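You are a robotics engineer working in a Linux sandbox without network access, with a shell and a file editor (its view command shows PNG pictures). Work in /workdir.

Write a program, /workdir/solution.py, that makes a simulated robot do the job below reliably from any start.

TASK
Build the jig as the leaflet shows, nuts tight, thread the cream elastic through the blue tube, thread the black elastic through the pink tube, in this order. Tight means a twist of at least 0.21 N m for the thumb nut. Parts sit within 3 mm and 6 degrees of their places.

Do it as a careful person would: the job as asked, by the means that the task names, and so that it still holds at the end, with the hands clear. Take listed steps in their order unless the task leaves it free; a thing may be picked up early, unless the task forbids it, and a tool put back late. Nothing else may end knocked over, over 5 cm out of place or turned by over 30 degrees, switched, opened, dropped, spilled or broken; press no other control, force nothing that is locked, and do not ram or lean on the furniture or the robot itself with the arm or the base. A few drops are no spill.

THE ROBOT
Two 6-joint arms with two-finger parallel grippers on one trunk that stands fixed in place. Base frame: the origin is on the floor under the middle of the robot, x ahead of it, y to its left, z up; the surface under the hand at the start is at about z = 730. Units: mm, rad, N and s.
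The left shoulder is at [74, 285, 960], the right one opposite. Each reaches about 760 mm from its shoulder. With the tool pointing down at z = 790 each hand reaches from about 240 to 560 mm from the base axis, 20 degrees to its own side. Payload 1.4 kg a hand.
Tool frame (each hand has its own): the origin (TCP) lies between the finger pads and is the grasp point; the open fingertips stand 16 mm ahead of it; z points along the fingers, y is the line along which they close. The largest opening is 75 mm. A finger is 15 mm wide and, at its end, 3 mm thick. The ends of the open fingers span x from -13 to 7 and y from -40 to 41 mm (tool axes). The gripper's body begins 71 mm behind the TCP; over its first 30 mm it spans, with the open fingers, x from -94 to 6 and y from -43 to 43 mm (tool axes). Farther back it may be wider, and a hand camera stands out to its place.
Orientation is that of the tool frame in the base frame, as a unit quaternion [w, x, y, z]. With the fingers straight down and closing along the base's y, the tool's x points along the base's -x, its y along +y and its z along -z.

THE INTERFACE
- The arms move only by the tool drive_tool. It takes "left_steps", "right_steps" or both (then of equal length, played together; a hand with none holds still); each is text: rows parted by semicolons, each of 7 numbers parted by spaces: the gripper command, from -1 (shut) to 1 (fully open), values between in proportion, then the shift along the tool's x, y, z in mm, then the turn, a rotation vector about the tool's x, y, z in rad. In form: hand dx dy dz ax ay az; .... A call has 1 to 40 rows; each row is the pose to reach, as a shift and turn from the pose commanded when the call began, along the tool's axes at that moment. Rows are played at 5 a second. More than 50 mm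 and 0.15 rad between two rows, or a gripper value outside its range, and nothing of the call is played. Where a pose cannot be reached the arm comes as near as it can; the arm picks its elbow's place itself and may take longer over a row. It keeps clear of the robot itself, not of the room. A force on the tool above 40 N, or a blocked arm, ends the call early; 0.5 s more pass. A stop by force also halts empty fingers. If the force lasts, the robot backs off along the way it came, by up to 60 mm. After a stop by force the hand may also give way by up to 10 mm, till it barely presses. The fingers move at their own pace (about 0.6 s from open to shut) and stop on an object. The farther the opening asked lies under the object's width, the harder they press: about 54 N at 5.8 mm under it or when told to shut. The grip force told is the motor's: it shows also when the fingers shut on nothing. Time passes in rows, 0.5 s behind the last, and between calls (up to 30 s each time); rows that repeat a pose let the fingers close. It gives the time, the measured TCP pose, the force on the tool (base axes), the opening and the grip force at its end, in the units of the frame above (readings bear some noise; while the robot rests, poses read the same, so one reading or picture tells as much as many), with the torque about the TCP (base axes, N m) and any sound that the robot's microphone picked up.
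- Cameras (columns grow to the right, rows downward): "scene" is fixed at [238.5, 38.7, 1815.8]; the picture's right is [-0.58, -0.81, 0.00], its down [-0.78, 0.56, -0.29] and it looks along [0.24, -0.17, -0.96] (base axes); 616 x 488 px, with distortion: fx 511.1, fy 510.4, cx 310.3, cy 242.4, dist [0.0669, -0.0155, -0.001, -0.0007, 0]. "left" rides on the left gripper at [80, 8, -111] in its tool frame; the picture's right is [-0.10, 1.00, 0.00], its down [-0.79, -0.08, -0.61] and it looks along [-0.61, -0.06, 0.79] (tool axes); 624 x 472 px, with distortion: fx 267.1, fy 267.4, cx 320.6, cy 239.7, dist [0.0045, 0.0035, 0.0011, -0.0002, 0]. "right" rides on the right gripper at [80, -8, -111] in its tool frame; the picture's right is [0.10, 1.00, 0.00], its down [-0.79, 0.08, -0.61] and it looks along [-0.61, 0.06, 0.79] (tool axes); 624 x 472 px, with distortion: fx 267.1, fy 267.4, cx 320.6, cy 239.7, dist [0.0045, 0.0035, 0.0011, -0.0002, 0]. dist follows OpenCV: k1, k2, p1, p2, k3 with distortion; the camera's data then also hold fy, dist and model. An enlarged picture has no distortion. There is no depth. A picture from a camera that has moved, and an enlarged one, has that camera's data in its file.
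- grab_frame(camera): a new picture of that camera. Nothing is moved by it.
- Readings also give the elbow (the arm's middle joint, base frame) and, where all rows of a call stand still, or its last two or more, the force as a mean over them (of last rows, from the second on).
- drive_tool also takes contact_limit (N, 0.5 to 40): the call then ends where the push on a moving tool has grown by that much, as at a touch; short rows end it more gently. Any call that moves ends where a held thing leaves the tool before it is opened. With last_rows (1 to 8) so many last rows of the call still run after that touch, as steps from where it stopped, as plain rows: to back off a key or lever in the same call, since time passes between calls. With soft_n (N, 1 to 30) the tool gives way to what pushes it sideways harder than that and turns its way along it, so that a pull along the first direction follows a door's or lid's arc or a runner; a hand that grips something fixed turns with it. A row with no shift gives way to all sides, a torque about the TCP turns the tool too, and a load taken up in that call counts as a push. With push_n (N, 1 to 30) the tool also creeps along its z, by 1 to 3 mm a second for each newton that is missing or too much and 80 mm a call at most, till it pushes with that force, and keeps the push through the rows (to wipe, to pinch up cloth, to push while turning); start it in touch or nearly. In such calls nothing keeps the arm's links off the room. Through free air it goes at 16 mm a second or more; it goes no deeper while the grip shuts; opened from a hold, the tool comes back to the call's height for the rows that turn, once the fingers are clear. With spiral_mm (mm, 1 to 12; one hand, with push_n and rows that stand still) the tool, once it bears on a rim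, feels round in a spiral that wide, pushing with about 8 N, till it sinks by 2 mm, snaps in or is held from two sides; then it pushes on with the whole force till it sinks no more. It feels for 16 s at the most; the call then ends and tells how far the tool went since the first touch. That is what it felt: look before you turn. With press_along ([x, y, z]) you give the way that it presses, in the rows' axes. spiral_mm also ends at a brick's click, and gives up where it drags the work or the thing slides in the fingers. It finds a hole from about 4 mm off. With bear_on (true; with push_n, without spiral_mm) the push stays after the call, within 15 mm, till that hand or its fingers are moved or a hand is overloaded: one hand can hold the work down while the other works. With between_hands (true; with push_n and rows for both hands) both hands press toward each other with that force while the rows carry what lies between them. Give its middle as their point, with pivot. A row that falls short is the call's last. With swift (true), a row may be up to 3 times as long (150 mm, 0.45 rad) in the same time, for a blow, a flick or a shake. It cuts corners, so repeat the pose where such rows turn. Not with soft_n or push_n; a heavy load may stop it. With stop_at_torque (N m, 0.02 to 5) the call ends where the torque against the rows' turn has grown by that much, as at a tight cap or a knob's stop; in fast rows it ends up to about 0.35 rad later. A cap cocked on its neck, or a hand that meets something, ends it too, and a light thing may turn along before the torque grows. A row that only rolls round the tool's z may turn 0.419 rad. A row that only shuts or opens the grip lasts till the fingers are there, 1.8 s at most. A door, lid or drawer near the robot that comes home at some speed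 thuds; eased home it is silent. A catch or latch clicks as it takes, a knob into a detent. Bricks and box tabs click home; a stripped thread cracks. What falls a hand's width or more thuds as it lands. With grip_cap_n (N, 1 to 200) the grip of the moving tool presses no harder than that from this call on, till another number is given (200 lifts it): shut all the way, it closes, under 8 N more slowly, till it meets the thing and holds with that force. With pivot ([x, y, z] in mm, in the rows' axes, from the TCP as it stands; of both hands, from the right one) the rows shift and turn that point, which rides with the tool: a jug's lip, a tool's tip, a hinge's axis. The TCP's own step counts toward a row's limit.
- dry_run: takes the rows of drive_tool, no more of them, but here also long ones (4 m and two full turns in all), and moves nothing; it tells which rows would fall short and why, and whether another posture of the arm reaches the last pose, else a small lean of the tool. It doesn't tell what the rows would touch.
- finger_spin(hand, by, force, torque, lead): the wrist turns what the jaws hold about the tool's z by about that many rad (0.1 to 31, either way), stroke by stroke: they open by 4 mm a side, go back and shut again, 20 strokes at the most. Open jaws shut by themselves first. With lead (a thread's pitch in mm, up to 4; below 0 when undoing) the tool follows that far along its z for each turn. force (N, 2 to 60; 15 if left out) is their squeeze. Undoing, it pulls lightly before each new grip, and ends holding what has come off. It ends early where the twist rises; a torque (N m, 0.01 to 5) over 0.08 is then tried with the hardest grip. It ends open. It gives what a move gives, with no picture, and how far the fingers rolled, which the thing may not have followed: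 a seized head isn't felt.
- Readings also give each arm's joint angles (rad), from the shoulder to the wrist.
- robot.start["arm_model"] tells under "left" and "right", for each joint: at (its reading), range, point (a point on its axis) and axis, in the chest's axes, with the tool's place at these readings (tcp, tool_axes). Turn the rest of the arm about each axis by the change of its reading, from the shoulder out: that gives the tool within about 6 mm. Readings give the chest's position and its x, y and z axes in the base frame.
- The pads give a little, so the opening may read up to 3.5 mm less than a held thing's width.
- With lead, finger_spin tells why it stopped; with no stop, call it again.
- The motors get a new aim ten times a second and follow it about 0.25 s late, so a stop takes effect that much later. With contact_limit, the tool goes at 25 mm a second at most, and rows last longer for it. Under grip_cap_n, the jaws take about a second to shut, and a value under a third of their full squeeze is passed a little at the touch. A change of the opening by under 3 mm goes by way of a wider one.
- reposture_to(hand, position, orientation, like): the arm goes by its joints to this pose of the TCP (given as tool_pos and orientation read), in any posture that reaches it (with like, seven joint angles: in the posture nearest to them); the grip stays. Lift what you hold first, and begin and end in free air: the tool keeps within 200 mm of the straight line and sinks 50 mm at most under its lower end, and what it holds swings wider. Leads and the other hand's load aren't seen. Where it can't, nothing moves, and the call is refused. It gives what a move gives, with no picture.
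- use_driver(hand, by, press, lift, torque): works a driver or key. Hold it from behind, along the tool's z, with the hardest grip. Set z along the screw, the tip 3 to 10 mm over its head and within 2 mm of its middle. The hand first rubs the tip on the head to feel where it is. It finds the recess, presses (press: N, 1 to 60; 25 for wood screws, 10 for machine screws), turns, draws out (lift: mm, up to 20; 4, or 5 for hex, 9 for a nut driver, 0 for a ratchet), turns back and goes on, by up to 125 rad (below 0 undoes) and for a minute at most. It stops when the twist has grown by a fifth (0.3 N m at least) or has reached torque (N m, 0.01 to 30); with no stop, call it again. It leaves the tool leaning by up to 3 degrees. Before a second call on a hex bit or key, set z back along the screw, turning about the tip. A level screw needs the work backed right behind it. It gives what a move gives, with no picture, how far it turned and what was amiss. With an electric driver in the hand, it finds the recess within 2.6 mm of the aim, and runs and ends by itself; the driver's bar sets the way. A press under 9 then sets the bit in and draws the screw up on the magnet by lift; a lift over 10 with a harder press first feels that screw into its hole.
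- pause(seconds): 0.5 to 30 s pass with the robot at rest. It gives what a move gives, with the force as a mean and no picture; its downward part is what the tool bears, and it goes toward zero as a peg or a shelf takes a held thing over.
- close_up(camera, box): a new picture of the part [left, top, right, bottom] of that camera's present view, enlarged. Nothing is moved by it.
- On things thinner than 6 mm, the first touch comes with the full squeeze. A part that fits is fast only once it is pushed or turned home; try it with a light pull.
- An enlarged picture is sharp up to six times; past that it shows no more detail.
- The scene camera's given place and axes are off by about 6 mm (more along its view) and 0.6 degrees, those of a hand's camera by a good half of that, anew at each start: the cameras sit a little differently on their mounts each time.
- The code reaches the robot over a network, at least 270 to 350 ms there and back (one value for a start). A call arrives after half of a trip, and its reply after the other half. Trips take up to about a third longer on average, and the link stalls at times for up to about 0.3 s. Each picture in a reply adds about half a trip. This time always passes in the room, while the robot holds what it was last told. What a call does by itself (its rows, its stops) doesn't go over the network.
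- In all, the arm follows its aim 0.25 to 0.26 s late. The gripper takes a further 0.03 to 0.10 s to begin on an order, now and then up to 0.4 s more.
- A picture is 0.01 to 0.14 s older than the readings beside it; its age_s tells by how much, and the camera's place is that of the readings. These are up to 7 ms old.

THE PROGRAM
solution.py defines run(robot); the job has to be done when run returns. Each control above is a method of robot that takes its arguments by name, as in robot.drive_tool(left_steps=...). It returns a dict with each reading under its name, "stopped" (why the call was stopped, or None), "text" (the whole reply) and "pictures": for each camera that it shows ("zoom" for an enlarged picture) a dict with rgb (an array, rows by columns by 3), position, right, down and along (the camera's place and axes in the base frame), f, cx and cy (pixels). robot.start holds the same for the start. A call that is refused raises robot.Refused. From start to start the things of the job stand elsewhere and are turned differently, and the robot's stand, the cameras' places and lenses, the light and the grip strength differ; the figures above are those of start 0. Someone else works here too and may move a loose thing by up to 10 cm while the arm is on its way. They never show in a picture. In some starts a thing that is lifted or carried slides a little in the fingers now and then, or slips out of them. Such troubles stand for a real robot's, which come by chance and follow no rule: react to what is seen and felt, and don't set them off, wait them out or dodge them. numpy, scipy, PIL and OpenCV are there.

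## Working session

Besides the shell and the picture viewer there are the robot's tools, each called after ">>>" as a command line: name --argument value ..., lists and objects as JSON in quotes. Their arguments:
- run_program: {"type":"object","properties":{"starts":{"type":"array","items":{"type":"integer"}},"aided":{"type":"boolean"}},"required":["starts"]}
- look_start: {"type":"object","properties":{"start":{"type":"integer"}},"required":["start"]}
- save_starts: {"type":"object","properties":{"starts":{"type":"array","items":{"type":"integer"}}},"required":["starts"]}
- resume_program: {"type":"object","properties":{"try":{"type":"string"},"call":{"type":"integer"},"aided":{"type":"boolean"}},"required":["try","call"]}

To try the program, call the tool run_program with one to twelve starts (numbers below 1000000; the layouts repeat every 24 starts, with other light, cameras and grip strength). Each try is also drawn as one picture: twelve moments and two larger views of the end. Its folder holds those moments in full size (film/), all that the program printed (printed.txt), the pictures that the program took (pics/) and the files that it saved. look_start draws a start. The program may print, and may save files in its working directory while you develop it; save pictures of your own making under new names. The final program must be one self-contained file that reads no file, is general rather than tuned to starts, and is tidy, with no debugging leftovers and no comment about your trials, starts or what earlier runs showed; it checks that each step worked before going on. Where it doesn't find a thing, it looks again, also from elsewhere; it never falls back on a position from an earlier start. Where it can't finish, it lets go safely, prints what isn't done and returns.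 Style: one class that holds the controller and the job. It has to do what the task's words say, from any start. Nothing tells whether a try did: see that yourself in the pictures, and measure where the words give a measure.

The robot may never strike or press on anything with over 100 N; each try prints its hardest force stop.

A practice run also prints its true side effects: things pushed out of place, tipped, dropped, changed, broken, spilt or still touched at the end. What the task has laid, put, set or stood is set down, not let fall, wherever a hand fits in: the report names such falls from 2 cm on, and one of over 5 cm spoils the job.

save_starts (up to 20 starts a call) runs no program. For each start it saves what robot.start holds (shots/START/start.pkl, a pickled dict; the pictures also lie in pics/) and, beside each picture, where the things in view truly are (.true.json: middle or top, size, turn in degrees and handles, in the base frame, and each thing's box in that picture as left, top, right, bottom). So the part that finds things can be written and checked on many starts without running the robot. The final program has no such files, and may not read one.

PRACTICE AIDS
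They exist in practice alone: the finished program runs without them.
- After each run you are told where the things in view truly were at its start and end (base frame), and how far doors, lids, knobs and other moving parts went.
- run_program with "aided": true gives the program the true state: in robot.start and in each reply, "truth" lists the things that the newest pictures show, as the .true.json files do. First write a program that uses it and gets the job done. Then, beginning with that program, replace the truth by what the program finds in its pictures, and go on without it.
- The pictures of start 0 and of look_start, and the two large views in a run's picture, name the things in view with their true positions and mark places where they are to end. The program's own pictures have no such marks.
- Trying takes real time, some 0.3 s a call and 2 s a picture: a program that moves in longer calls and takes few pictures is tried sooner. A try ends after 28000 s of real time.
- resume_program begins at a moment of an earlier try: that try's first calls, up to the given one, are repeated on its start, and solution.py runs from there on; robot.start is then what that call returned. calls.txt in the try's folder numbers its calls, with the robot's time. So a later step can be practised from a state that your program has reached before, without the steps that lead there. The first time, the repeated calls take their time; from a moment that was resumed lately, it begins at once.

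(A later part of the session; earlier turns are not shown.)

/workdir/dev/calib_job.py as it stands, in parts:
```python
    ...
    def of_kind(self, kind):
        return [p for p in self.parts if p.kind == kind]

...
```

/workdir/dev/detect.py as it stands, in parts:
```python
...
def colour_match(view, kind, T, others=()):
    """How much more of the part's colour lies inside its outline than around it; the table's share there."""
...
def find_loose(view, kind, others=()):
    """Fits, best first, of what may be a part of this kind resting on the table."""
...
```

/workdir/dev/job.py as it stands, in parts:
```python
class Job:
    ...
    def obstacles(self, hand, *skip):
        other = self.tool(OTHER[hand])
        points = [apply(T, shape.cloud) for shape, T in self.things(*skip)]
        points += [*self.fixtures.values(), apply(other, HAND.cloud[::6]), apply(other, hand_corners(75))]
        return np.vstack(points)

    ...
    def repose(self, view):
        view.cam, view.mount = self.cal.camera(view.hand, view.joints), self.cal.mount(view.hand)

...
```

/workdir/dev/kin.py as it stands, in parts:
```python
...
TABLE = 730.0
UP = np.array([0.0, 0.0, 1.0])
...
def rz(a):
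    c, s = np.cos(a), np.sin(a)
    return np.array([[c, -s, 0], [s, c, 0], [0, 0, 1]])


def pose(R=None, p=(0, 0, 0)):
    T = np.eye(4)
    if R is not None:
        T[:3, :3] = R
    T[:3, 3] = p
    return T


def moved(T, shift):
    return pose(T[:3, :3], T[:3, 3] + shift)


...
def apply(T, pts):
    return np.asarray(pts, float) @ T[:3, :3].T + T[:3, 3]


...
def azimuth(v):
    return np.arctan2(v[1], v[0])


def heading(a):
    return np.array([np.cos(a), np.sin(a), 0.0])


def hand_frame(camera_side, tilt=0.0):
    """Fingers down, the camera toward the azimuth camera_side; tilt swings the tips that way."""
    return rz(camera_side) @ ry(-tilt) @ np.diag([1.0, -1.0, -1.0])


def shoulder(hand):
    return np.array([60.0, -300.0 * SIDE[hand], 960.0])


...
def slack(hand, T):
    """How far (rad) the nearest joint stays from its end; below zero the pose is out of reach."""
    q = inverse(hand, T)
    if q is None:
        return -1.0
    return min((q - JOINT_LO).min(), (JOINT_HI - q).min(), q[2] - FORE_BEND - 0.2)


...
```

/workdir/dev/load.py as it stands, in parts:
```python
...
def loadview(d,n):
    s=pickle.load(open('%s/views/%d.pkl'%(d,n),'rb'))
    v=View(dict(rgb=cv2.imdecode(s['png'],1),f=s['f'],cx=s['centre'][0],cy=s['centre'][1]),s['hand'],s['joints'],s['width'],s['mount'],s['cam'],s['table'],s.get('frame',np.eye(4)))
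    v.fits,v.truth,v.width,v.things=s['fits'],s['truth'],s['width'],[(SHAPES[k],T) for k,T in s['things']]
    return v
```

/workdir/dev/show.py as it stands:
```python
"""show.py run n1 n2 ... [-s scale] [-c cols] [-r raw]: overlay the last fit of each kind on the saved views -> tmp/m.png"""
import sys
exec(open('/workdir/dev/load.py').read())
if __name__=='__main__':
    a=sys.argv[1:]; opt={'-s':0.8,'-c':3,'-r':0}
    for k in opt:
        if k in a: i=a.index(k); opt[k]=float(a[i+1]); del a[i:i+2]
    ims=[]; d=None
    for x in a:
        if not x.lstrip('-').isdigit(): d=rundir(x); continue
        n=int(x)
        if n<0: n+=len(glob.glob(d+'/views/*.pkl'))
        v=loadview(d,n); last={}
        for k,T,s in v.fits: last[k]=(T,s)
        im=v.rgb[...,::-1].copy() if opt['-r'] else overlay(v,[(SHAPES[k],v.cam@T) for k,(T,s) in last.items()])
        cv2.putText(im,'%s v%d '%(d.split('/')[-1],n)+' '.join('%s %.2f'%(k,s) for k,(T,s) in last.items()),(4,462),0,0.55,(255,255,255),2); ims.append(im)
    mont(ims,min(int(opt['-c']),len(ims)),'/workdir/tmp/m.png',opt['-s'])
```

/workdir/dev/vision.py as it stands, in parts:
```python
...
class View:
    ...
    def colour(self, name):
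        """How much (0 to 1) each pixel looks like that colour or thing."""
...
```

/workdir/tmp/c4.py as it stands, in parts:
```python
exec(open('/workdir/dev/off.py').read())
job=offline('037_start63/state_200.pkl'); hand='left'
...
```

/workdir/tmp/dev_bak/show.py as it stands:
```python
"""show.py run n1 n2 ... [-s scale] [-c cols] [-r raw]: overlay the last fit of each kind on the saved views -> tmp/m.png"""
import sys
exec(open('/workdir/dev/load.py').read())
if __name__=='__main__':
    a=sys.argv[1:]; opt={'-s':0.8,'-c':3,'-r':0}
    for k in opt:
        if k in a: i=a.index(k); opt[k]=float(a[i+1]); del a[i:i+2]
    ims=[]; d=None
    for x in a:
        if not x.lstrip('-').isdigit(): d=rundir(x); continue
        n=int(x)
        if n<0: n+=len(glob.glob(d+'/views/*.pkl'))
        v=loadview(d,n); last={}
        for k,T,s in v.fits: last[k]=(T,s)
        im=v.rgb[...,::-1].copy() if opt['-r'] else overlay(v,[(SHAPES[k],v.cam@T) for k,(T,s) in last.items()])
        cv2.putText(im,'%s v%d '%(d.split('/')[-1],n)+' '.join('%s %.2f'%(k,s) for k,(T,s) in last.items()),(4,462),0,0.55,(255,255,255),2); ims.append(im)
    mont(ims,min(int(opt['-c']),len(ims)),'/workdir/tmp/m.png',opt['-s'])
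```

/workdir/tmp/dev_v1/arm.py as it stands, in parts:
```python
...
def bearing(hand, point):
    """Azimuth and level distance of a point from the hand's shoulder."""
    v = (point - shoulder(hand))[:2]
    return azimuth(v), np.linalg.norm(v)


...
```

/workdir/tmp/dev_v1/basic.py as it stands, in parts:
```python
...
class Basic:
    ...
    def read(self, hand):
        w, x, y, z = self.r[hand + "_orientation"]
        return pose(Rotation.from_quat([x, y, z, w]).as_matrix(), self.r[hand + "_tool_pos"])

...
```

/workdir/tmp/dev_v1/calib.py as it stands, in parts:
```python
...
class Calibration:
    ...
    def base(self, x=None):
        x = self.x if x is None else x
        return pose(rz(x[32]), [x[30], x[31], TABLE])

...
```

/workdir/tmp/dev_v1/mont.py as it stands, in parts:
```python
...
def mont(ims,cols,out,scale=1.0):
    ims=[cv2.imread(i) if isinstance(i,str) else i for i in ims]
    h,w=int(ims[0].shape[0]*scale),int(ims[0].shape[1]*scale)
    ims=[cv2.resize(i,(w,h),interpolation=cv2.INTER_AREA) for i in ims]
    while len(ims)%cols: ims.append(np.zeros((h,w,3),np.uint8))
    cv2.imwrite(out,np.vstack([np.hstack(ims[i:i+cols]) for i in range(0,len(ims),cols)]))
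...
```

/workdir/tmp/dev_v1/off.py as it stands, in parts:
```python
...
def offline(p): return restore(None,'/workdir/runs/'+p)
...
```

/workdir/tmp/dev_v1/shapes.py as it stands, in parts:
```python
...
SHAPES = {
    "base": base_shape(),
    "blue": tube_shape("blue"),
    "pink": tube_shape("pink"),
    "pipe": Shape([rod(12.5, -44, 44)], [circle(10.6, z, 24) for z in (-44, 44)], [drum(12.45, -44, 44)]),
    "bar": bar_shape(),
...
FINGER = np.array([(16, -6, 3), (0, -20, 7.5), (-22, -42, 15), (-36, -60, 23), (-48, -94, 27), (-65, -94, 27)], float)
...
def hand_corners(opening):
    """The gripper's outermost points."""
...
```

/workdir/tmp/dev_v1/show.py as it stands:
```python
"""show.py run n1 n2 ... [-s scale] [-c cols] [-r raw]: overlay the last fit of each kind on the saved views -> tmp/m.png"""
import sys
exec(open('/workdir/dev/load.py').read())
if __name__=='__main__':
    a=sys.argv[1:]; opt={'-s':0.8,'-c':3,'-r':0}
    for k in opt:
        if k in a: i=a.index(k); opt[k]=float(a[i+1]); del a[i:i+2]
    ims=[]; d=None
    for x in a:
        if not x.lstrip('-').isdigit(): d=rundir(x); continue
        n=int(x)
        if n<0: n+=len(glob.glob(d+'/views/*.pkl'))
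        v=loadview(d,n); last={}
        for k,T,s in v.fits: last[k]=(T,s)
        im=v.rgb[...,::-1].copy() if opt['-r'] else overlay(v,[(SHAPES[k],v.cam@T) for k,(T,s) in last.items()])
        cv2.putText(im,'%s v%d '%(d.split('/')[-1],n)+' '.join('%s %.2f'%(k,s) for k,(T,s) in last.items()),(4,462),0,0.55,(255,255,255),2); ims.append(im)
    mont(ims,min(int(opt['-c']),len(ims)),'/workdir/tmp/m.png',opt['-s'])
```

```bash
cd /workdir; for s in 15 39 63 87; do echo == $s; grep -A4 " rake left" runs/037_start$s/log.txt | grep "rake left\|travel\|line\|rake ->" | cut -c1-150 | head -24; done; grep -n "take_stock" -A3 runs/040_start113/log.txt | cut -c1-200 | head -30; grep -n "bar@" runs/040_start113/log.txt | head -5 | cut -c1-200
```

```text
== 15
 412.3 #209      rake left bar@776,339
 416.7 #210       travel left [766.0 338.5 790.7|z 0.84 0.05 -0.54] off [-2.   6.2  3.7] 0.9deg F [-4.2 -0.1  1.8] w 0.20 -> None cpu 0.1
 421.7 #212       line left [692.1 334.5 800.7|z 0.84 0.05 -0.54] off [ 3.4  0.6 -3.8] 1.1deg F [-0.3  0.2 -0.5] w 0.20 -> True
 421.7 #212      rake -> True
 425.6 #214      rake left bar@781,341
 431.2 #215       travel left [757.2 365.1 790.7|z 0.84 0.05 -0.54] off [-2.6  0.7  8. ] 0.3deg F [-0.2 -1.3  0.3] w 0.20 -> None cpu 0.2
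 436.2 #217       line left [683.3 360.9 800.7|z 0.84 0.05 -0.54] off [ 7.5 -0.   9.1] 2.3deg F [-0.1  0.1  0.5] w 0.20 -> True
 436.2 #217      rake -> True
 440.3 #219      rake left bar@779,337
 445.2 #220       travel left [756.0 360.9 790.7|z 0.84 0.04 -0.54] off [-2.9 -0.6  1.1] 0.7deg F [-0.8  0.7  0.8] w 0.20 -> None cpu 0.1
 450.2 #222       line left [682.1 357.2 800.7|z 0.84 0.04 -0.54] off [ 5.2 -2.4  4.3] 1.7deg F [0.  0.3 0.2] w 0.20 -> True
 450.2 #222      rake -> True
 454.4 #224      rake left bar@779,337
 459.3 #225       travel left [755.4 361.0 790.7|z 0.84 0.04 -0.54] off [-3.2  2.  -3.2] 0.7deg F [-0.3  0.   1.1] w 0.20 -> None cpu 0.1
 464.4 #227       line left [681.5 357.2 800.7|z 0.84 0.04 -0.54] off [ 4.1 -0.5  2.7] 1.2deg F [ 0.1  0.1 -1.4] w 0.20 -> True
 464.4 #227      rake -> True
 468.5 #229      rake left bar@779,337
 473.6 #230       travel left [755.5 361.0 790.7|z 0.84 0.04 -0.54] off [-3.   0.   0.1] 0.8deg F [-1.1 -1.   1.1] w 0.20 -> None cpu 0.1
 478.6 #232       line left [681.6 357.2 800.7|z 0.84 0.04 -0.54] off [4.5 0.  3.3] 1.9deg F [ 0.2 -0.7 -0.8] w 0.20 -> True
 478.6 #232      rake -> True
 482.5 #234      rake left bar@779,337
 487.5 #235       travel left [755.8 361.2 790.7|z 0.84 0.04 -0.54] off [-2.5  2.2  2.8] 0.6deg F [-2.4  0.8  0.9] w 0.20 -> None cpu 0.1
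 492.5 #237       line left [681.9 357.3 800.7|z 0.84 0.04 -0.54] off [5.  0.  7.3] 2.1deg F [-0.3  0.   0.7] w 0.20 -> True
 492.5 #237      rake -> True
== 39
 454.4 #211      rake left bar@772,342
 459.3 #212       travel left [762.8 341.4 790.6|z 0.84 0.05 -0.54] off [-2.7 10.1  1.5] 0.9deg F [-3.1 -0.5  0.4] w 0.00 -> None cpu 0.1
 464.4 #214       line left [688.9 337.0 800.6|z 0.84 0.05 -0.54] off [ 4.7 -0.7 -0.2] 1.2deg F [ 0.1  0.1 -0.6] w 0.00 -> True
 464.4 #214      rake -> True
 468.2 #216      rake left bar@780,341
 472.9 #217       travel left [757.3 364.9 790.7|z 0.84 0.05 -0.54] off [0.5 0.5 6.1] 0.1deg F [ 0.4 -0.4  1.3] w 0.00 -> None cpu 0.1
 478.1 #219       line left [683.5 360.8 800.7|z 0.84 0.05 -0.54] off [ 4.8 -0.3  3.8] 1.7deg F [-0.7  1.3 -0.5] w 0.00 -> True
 478.1 #219      rake -> True
 482.2 #221      rake left bar@779,339
 487.5 #222       travel left [756.2 363.0 790.7|z 0.84 0.05 -0.54] off [-3.1 -1.5 -1.7] 0.7deg F [1.2 0.1 0.5] w 0.00 -> None cpu 0.1
 492.7 #224       line left [682.3 359.0 800.7|z 0.84 0.05 -0.54] off [ 4.4 -1.3  3.4] 1.6deg F [-0.2  0.3 -0.2] w 0.00 -> True
 492.7 #224      rake -> True
 496.9 #226      rake left bar@780,339
 502.1 #227       travel left [756.6 363.0 790.7|z 0.84 0.05 -0.54] off [-3.6  1.3  1. ] 0.5deg F [ 0.6 -0.2  1.5] w 0.00 -> None cpu 0.1
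 507.3 #229       line left [682.7 359.0 800.7|z 0.84 0.05 -0.54] off [ 1.8 -0.4 -1.8] 0.8deg F [ 0.2  0.7 -0.4] w 0.00 -> True
 507.3 #229      rake -> True
 511.4 #231      rake left bar@783,340
 516.6 #232       travel left [761.5 364.3 790.7|z 0.84 0.05 -0.54] off [ 4.8  1.5 16.5] 1.5deg F [-0.2  0.1  1.8] w 0.00 -> None cpu 0.1
 521.8 #234       line left [687.6 360.2 800.7|z 0.84 0.05 -0.54] off [ 2.1 -2.9 -2.9] 0.5deg F [ 0.5  0.8 -0.8] w 0.00 -> True
 521.8 #234      rake -> True
 526.0 #236      rake left bar@784,340
 531.2 #237       travel left [761.9 364.3 790.8|z 0.84 0.05 -0.54] off [-2.8  0.3  1.7] 1.0deg F [-0.8 -0.7  1.2] w 0.00 -> None cpu 0.1
 536.4 #239       line left [688.0 360.3 800.8|z 0.84 0.05 -0.54] off [ 3.1 -1.9  0. ] 1.1deg F [-0.4 -0.6  0.4] w 0.00 -> True
 536.4 #239      rake -> True
== 63
 426.1 #200      rake left bar@774,340
 430.7 #201       travel left [764.6 339.4 790.6|z 0.84 0.05 -0.54] off [-1.5  7.8  0.7] 0.8deg F [-5.2 -0.4  0.1] w 0.00 -> None cpu 0.1
 435.7 #203       line left [690.7 335.3 800.6|z 0.84 0.05 -0.54] off [4.5 0.5 3.8] 1.7deg F [-0.1  0.8 -0.1] w 0.00 -> True
 435.7 #203      rake -> True
 439.6 #205      rake left bar@781,339
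 444.3 #206       travel left [757.8 363.6 790.6|z 0.84 0.05 -0.54] off [-1.9  2.2  4.1] 0.5deg F [ 0.5 -0.3  0.4] w 0.00 -> None cpu 0.1
 449.4 #208       line left [683.9 359.6 800.6|z 0.84 0.05 -0.54] off [ 4.7 -2.3  1.1] 1.3deg F [-0.4 -0.3 -0.8] w 0.00 -> True
 449.4 #208      rake -> True
 453.6 #210      rake left bar@781,338
 458.9 #211       travel left [757.4 362.0 790.7|z 0.84 0.04 -0.54] off [-0.5  1.6  5. ] 0.3deg F [-0.6 -0.8  0.6] w 0.00 -> None cpu 0.1
 463.9 #213       line left [683.5 358.1 800.7|z 0.84 0.04 -0.54] off [4.1 1.5 3.1] 1.7deg F [ 0.  -0.3 -0.2] w 0.00 -> True
 463.9 #213      rake -> True
 467.9 #215      rake left bar@779,338
 473.0 #216       travel left [756.1 362.2 790.7|z 0.84 0.04 -0.54] off [-0.1  0.7  4.2] 0.5deg F [-0.5 -0.1  1. ] w 0.00 -> None cpu 0.1
 478.0 #218       line left [682.2 358.2 800.7|z 0.84 0.04 -0.54] off [ 4.3 -0.7  3.1] 1.7deg F [-0.1  0.1 -0.1] w 0.00 -> True
 478.0 #218      rake -> True
 482.1 #220      rake left bar@777,339
 487.0 #221       travel left [753.9 362.4 790.7|z 0.84 0.04 -0.54] off [-0.3  0.8  5. ] 0.4deg F [0.7 0.1 0.3] w 0.00 -> None cpu 0.1
 492.1 #223       line left [680.0 358.5 800.7|z 0.84 0.04 -0.54] off [4.4 0.8 4.7] 1.7deg F [-0.1 -0.9 -0.3] w 0.00 -> True
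 492.1 #223      rake -> True
 496.0 #225      rake left bar@777,339
 501.0 #226       travel left [767.3 338.2 790.7|z 0.84 0.05 -0.54] off [-0.1  0.3  3.6] 0.1deg F [-3.4 -0.4  1.6] w 0.00 -> None cpu 0.1
 506.1 #228       line left [693.4 334.2 800.7|z 0.84 0.05 -0.54] off [ 3.5  0.3 -3.8] 0.6deg F [ 0.   0.3 -0.3] w 0.00 -> True
 506.1 #228      rake -> True
== 87
 412.9 #214      rake left bar@774,340
 417.6 #215       travel left [764.9 339.8 790.7|z 0.84 0.05 -0.54] off [-1.8  7.7  1.5] 1.0deg F [-2.7 -1.1  0.7] w 0.00 -> None cpu 0.1
 422.5 #217       line left [691.0 335.6 800.7|z 0.84 0.05 -0.54] off [ 3.7 -0.8  1.7] 1.6deg F [-0.6 -0.3 -0.2] w 0.00 -> True
 422.5 #217      rake -> True
 426.5 #219      rake left bar@781,344
 431.7 #220       travel left [757.6 367.6 790.7|z 0.84 0.05 -0.54] off [-1.2 -0.2  3.6] 0.6deg F [ 0.1 -0.2  1.2] w 0.00 -> None cpu 0.2
 436.7 #222       line left [683.7 363.2 800.7|z 0.84 0.05 -0.54] off [ 5.6 -1.   6.7] 2.1deg F [ 0.  -0.9 -0.1] w 0.00 -> True
 436.7 #222      rake -> True
 440.8 #224      rake left bar@782,338
 445.6 #225       travel left [758.4 362.4 790.8|z 0.84 0.04 -0.54] off [-2.3  0.8  2.6] 0.3deg F [-0.3  0.2  0.9] w 0.00 -> None cpu 0.1
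 450.6 #227       line left [684.5 358.5 800.8|z 0.84 0.04 -0.54] off [ 3.8 -0.1  2.2] 1.6deg F [-0.6 -1.  -1.1] w 0.00 -> True
 450.6 #227      rake -> True
 454.6 #229      rake left bar@780,338
 459.5 #230       travel left [756.7 362.3 790.8|z 0.84 0.04 -0.54] off [ 0.5 -0.3  3.7] 0.3deg F [-2.1  0.   1.7] w 0.00 -> None cpu 0.1
 464.4 #232       line left [682.8 358.4 800.8|z 0.84 0.04 -0.54] off [4.8 0.7 1.4] 1.7deg F [-1.1 -0.4 -0.1] w 0.00 -> True
 464.4 #232      rake -> True
 468.4 #234      rake left bar@779,338
 473.3 #235       travel left [755.4 362.0 790.8|z 0.84 0.04 -0.54] off [0.4 1.  5. ] 0.2deg F [-0.7 -0.1  0.4] w 0.00 -> None cpu 0.1
 478.3 #237       line left [681.5 358.1 800.8|z 0.84 0.04 -0.54] off [3.1 0.5 0.7] 1.5deg F [ 0.1 -0.2 -0.7] w 0.00 -> True
 478.3 #237      rake -> True
 482.4 #239      rake left bar@779,338
 487.4 #240       travel left [755.2 362.0 790.8|z 0.84 0.04 -0.54] off [ 0.5 -1.5  5.1] 0.3deg F [ 1.  -0.7  1. ] w 0.00 -> None cpu 0.1
 492.4 #242       line left [681.3 358.1 800.8|z 0.84 0.04 -0.54] off [ 2.6 -0.9  2.5] 1.7deg F [-0.5 -0.2 -0.4] w 0.00 -> True
 492.4 #242      rake -> True
20:  14.8 #10    take_stock (v0,v1,v2,v3)
21-  14.8 #10     map_table (v0,v1,v2,v3) kit
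22-  14.8 #10    calibrate right
23-  22.2 #11     travel right [425.1 -212.4 918.8|z 0.69 0.16 -0.71] off [-0.7 -2.1 -0.1] 0.9deg F [1.2 1.  0.8] w 0.00 -> None cpu 0.1
--
41:  44.7 #22    take_stock (v0,v1,v2,v3)
42-  44.7 #22     map_table (v0,v1,v2,v3) kit
43-  44.7 #22    find_tips right
44-  53.1 #23     travel right [346.6 -211.3 900.0|z -0.28 -0.09 -0.96] off [ 0.7 -2.  -1.2] 0.7deg F [2.  0.9 0.2] w 74.80 -> None cpu 0.1
387: 307.8 #157     pick right bar@538,-391 True
389: 307.8 #157     pick right bar@835,-156 True
391: 307.8 #157     shift bar@538,-391
392: 307.8 #157      pick right bar@538,-391 False
394: 313.3 #158       sight right bar@538,-391 False
```

```bash
cd /workdir; python3 dev/show.py r040_start113 0 1 2 3 -r 1 -s 1 -c 2
```

```text
(no output)
```

View /workdir/tmp/m.png

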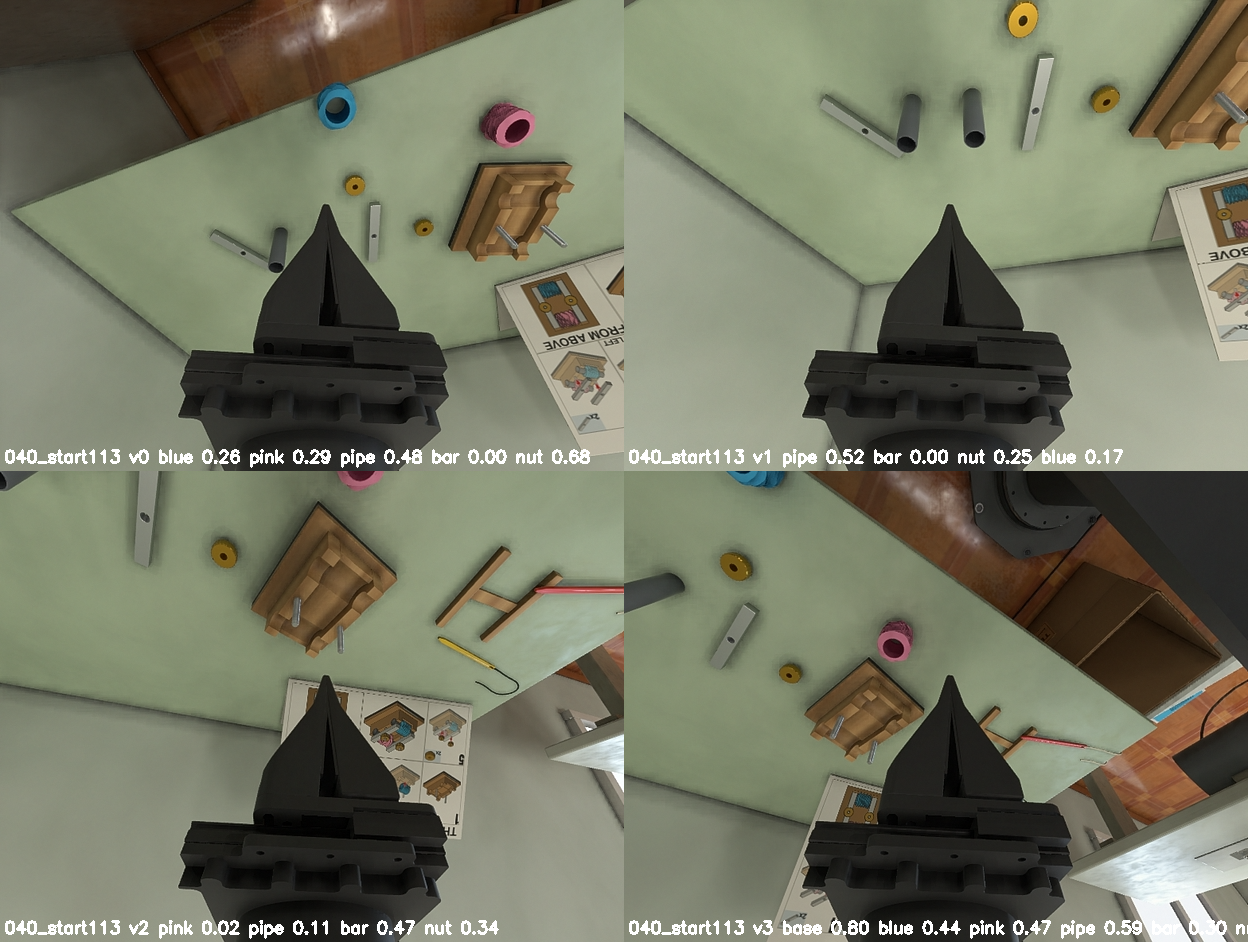

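```bash
cd /workdir; for s in 15 39 63 87; do echo == $s; grep " rake left\|close_on left bar" runs/037_start$s/log.txt | awk '{printf "%s %s:%s; ", $1,$3,$5}'; echo; done; ls runs/040_start113/*.pkl | head -3; cat > tmp/c5.py <<'E'
exec(open('/workdir/dev/off.py').read())
job=offline('040_start113/state_24.pkl')
d='/workdir/runs/040_start113'
views=[loadview(d,n) for n in range(4)]
for v in views: job.repose(v)
fixed=[(SHAPES['base'],job.cal.base())]
ims=[]
for i,v in enumerate(views):
    for f in find_loose(v,'bar',fixed):
        shares=[colour_match(w,'bar',f.T,fixed)[0] for w in views]
        print(i,f.T[:3,3].round(),round(f.score,2),np.round(shares,2),round(f.cover,2),round(f.score+np.nanmean(shares)+.2*f.cover,2))
    ims.append(np.dstack([(v.colour('bar')*255).astype(np.uint8)]*2+[(v.colour('pipe')*255).astype(np.uint8)]))
mont(ims[:2],2,'/workdir/tmp/m.png',1)
E
python3 tmp/c5.py
```

```text
== 15
365.8 close_on:bar@597,134; 384.5 close_on:bar@439,113; 412.3 rake:bar@776,339; 425.6 rake:bar@781,341; 440.3 rake:bar@779,337; 454.4 rake:bar@779,337; 468.5 rake:bar@779,337; 482.5 rake:bar@779,337; 496.4 rake:bar@779,337; 510.3 rake:bar@778,337; 524.2 rake:bar@778,337; 538.1 rake:bar@778,337; 552.1 rake:bar@777,337; 566.2 rake:bar@778,341; 580.5 rake:bar@777,337; 621.2 close_on:bar@700,334; 639.7 close_on:bar@443,117; 
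== 39
405.5 close_on:bar@597,135; 424.1 close_on:bar@429,98; 454.4 rake:bar@772,342; 468.2 rake:bar@780,341; 482.2 rake:bar@779,339; 496.9 rake:bar@780,339; 511.4 rake:bar@783,340; 526.0 rake:bar@784,340; 540.5 rake:bar@785,340; 554.8 rake:bar@784,340; 569.2 rake:bar@784,340; 583.6 rake:bar@784,340; 597.9 rake:bar@781,339; 612.3 rake:bar@780,339; 626.6 rake:bar@779,339; 640.9 rake:bar@778,339; 655.2 rake:bar@778,339; 669.7 rake:bar@777,339; 684.1 rake:bar@778,344; 699.0 rake:bar@776,339; 742.4 close_on:bar@703,335; 753.6 close_on:bar@702,334; 776.6 close_on:bar@440,92; 
== 63
378.2 close_on:bar@598,135; 397.4 close_on:bar@438,109; 426.1 rake:bar@774,340; 439.6 rake:bar@781,339; 453.6 rake:bar@781,338; 467.9 rake:bar@779,338; 482.1 rake:bar@777,339; 496.0 rake:bar@777,339; 537.4 close_on:bar@704,335; 548.2 close_on:bar@704,334; 570.5 close_on:bar@451,106; 
== 87
356.9 close_on:bar@597,135; 372.8 close_on:bar@438,112; 412.9 rake:bar@774,340; 426.5 rake:bar@781,344; 440.8 rake:bar@782,338; 454.6 rake:bar@780,338; 468.4 rake:bar@779,338; 482.4 rake:bar@779,338; 496.5 rake:bar@779,339; 510.4 rake:bar@778,339; 524.5 rake:bar@778,339; 538.6 rake:bar@776,339; 579.6 close_on:bar@703,335; 602.3 close_on:bar@450,118; 
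runs/040_start113/calls.pkl
runs/040_start113/state_124.pkl
runs/040_start113/state_126.pkl
0 [ 533. -391.  736.] 0.78 [0.91 0.71 0.97 0.79] 0.89 1.81
0 [ 493. -623.  736.] 0.75 [0.65 0.55  nan  nan] 0.87 1.52
0 [ 544. -393.  738.] 0.68 [0.99 0.78 0.96 0.89] 0.83 1.75
0 [ 489. -624.  738.] 0.54 [0.64 0.52  nan  nan] 0.89 1.3
1 [ 537. -389.  736.] 0.92 [0.9  0.9  0.81 0.86] 1.0 1.99
1 [ 537. -388.  738.] 0.69 [0.89 0.96 0.81 0.89] 1.0 1.78
2 [ 538. -391.  736.] 0.96 [0.98 0.75 0.92 0.86] 0.81 2.0
2 [ 535. -391.  738.] 0.68 [0.96 0.81 0.98 0.84] 0.8 1.73
2 [ 836. -156.  736.] 0.53 [0.31 0.24 0.52  nan] 0.96 1.08
3 [ 537. -389.  736.] 0.88 [0.86 0.93 0.77 0.84] 1.0 1.94
3 [ 537. -390.  738.] 0.67 [0.96 0.96 0.95 0.93] 1.0 1.82
3 [ 543. -497.  736.] 0.48 [  nan  0.21 -0.01  0.57] 0.76 0.89
```

View /workdir/tmp/m.png

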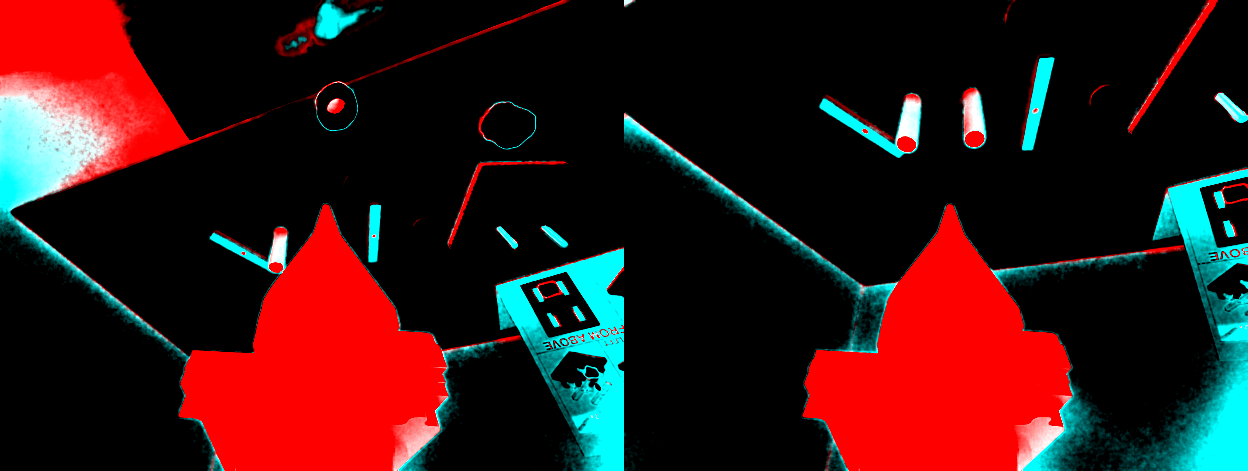

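```bash
cd /workdir; cat > tmp/c6.py <<'E'
exec(open('/workdir/dev/off.py').read())
job=offline('040_start111/state_245.pkl'); hand='left'
part=[p for p in job.of_kind('bar') if p.seat is None][0]
print(part.T[:3,3],np.degrees(azimuth(part.T[:3,0])),bearing(hand,part.T[:3,3]))
points=job.obstacles(hand,part)
a=bearing(hand,part.T[:3,3])[0]; S=shoulder(hand)*[1,1,0]
for roll in (0,0.6,-0.6,1.1,-1.1,np.pi/2,-np.pi/2):
  for h in (4,8,11):
    out=[]
    for tilt in (-45,-52,-55,-58,-61,-64,-68):
        R=hand_frame(a+np.pi,np.radians(tilt))@rz(roll); best=0
        tipz=apply(pose(R),hand_corners(0))[:8,2]
        for r in range(660,760,2):
            G=pose(R,S+r*heading(a)+(TABLE+h)*UP-R@[7*np.cos(roll),0,16])
            if min(job.slack(hand,G),job.slack(hand,moved(G,20*UP)))>0.015: best=r
        low=apply(G,hand_corners(0)); far=np.linalg.norm(hand_corners(0)-[0,0,16],axis=1)>50
        out.append('%d:%d(%.0f)'%(tilt,best,low[far,2].min()-TABLE))
    print(round(roll,2),h,' '.join(out))
print(FINGER)
E
python3 tmp/c6.py; grep -n "^FINGER" -B3 -A22 dev/shapes.py
```

```text
[776.51 341.21 736.05] 119.35143966993674 (np.float64(0.05745563594663341), np.float64(717.6920960586134))
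0 4 -45:676(32) -52:700(12) -55:710(4) -58:720(-5) -61:728(-14) -64:734(-22) -68:742(-34)
0 8 -45:676(36) -52:702(16) -55:710(8) -58:720(-1) -61:728(-10) -64:736(-18) -68:744(-30)
0 11 -45:676(39) -52:702(19) -55:710(11) -58:720(2) -61:728(-7) -64:736(-15) -68:744(-27)
0.6 4 -45:682(31) -52:706(16) -55:714(7) -58:724(-1) -61:730(-10) -64:738(-18) -68:744(-30)
0.6 8 -45:682(35) -52:706(20) -55:716(11) -58:724(3) -61:732(-6) -64:738(-14) -68:746(-26)
0.6 11 -45:682(38) -52:706(23) -55:716(14) -58:724(6) -61:732(-3) -64:738(-11) -68:746(-23)
-0.6 4 -45:682(31) -52:706(16) -55:714(7) -58:724(-1) -61:730(-10) -64:738(-18) -68:744(-30)
-0.6 8 -45:682(35) -52:706(20) -55:716(11) -58:724(3) -61:730(-6) -64:738(-14) -68:746(-26)
-0.6 11 -45:682(38) -52:706(23) -55:716(14) -58:724(6) -61:732(-3) -64:738(-11) -68:746(-23)
1.1 4 -45:694(25) -52:716(18) -55:724(13) -58:730(9) -61:736(4) -64:742(-0) -68:748(-6)
1.1 8 -45:696(29) -52:716(22) -55:724(17) -58:732(13) -61:738(8) -64:742(4) -68:748(-2)
1.1 11 -45:696(32) -52:716(25) -55:724(20) -58:732(16) -61:738(11) -64:744(7) -68:748(1)
-1.1 4 -45:694(25) -52:716(18) -55:724(13) -58:730(9) -61:736(4) -64:742(-0) -68:748(-6)
-1.1 8 -45:694(29) -52:716(22) -55:724(17) -58:732(13) -61:738(8) -64:742(4) -68:748(-2)
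-1.1 11 -45:696(32) -52:716(25) -55:724(20) -58:732(16) -61:738(11) -64:744(7) -68:748(1)
1.57 4 -45:708(20) -52:726(15) -55:734(11) -58:738(6) -61:744(1) -64:748(-3) -68:750(-9)
1.57 8 -45:710(24) -52:728(19) -55:734(15) -58:740(10) -61:744(5) -64:748(1) -68:752(-5)
1.57 11 -45:710(27) -52:728(22) -55:734(18) -58:740(13) -61:744(8) -64:748(4) -68:752(-2)
-1.57 4 -45:708(20) -52:726(15) -55:734(11) -58:738(6) -61:744(1) -64:748(-3) -68:750(-9)
-1.57 8 -45:708(24) -52:728(19) -55:734(15) -58:740(10) -61:744(5) -64:748(1) -68:752(-5)
-1.57 11 -45:710(27) -52:728(22) -55:734(18) -58:740(13) -61:744(8) -64:748(4) -68:752(-2)
[[ 16.   -6.    3. ]
 [  0.  -20.    7.5]
 [-22.  -42.   15. ]
 [-36.  -60.   23. ]
 [-48.  -94.   27. ]
 [-65.  -94.   27. ]]
182-}
183-
184-# A finger in slices along the tool's z: z, its back edge's x, its thickness.
185:FINGER = np.array([(16, -6, 3), (0, -20, 7.5), (-22, -42, 15), (-36, -60, 23), (-48, -94, 27), (-65, -94, 27)], float)
186-HAND = Shape([box((-94, -45, -92), (7, 45, -60)), rod(31, -140, -88, -44), rod(45, -205, -135, -44),
187-              box((-20, -15, -130), (80, 15, -118)), box((73, -20, -135), (101, 20, -107))])
188-
189-
190-def hand_distance(points, opening):
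191-    """Signed distance from the gripper and its camera, for points in the tool's frame."""
192-    x, y, z = points.T
193-    back, thick = (np.interp(-z, -FINGER[:, 0], FINGER[:, i]) for i in (1, 2))
194-    out = np.abs(y) - opening / 2
195-    d = np.stack([np.maximum(x - 7, 0.7 * (back - x)), np.maximum(-out, 0.93 * (out - thick)),
196-                  np.maximum(z - 16, -65 - z)], 1)
197-    return np.minimum(np.linalg.norm(np.maximum(d, 0), axis=1) + np.minimum(d.max(1), 0), HAND.distance(points))
198-
199-
200-def hand_corners(opening):
201-    """The gripper's outermost points."""
202-    fingers = [(x, s * (opening / 2 + y), z) for z, back, thick in FINGER
203-               for x in (back, 7) for y in (0, thick) for s in (-1, 1)]
204-    body = [(x, y, z) for x in (-94, 7) for y in (-45, 45) for z in (-60, -92)]
205-    wrist = [(x, y, z) for x in (-80, -8) for y in (-36, 36) for z in (-135, -205)]
206-    camera = [(87 + x, y, z - 121) for x, z in ((15, 2), (-2, 15), (2, -15), (-15, -2)) for y in (-20, 20)]
207-    return np.array(fingers + body + wrist + camera)
```

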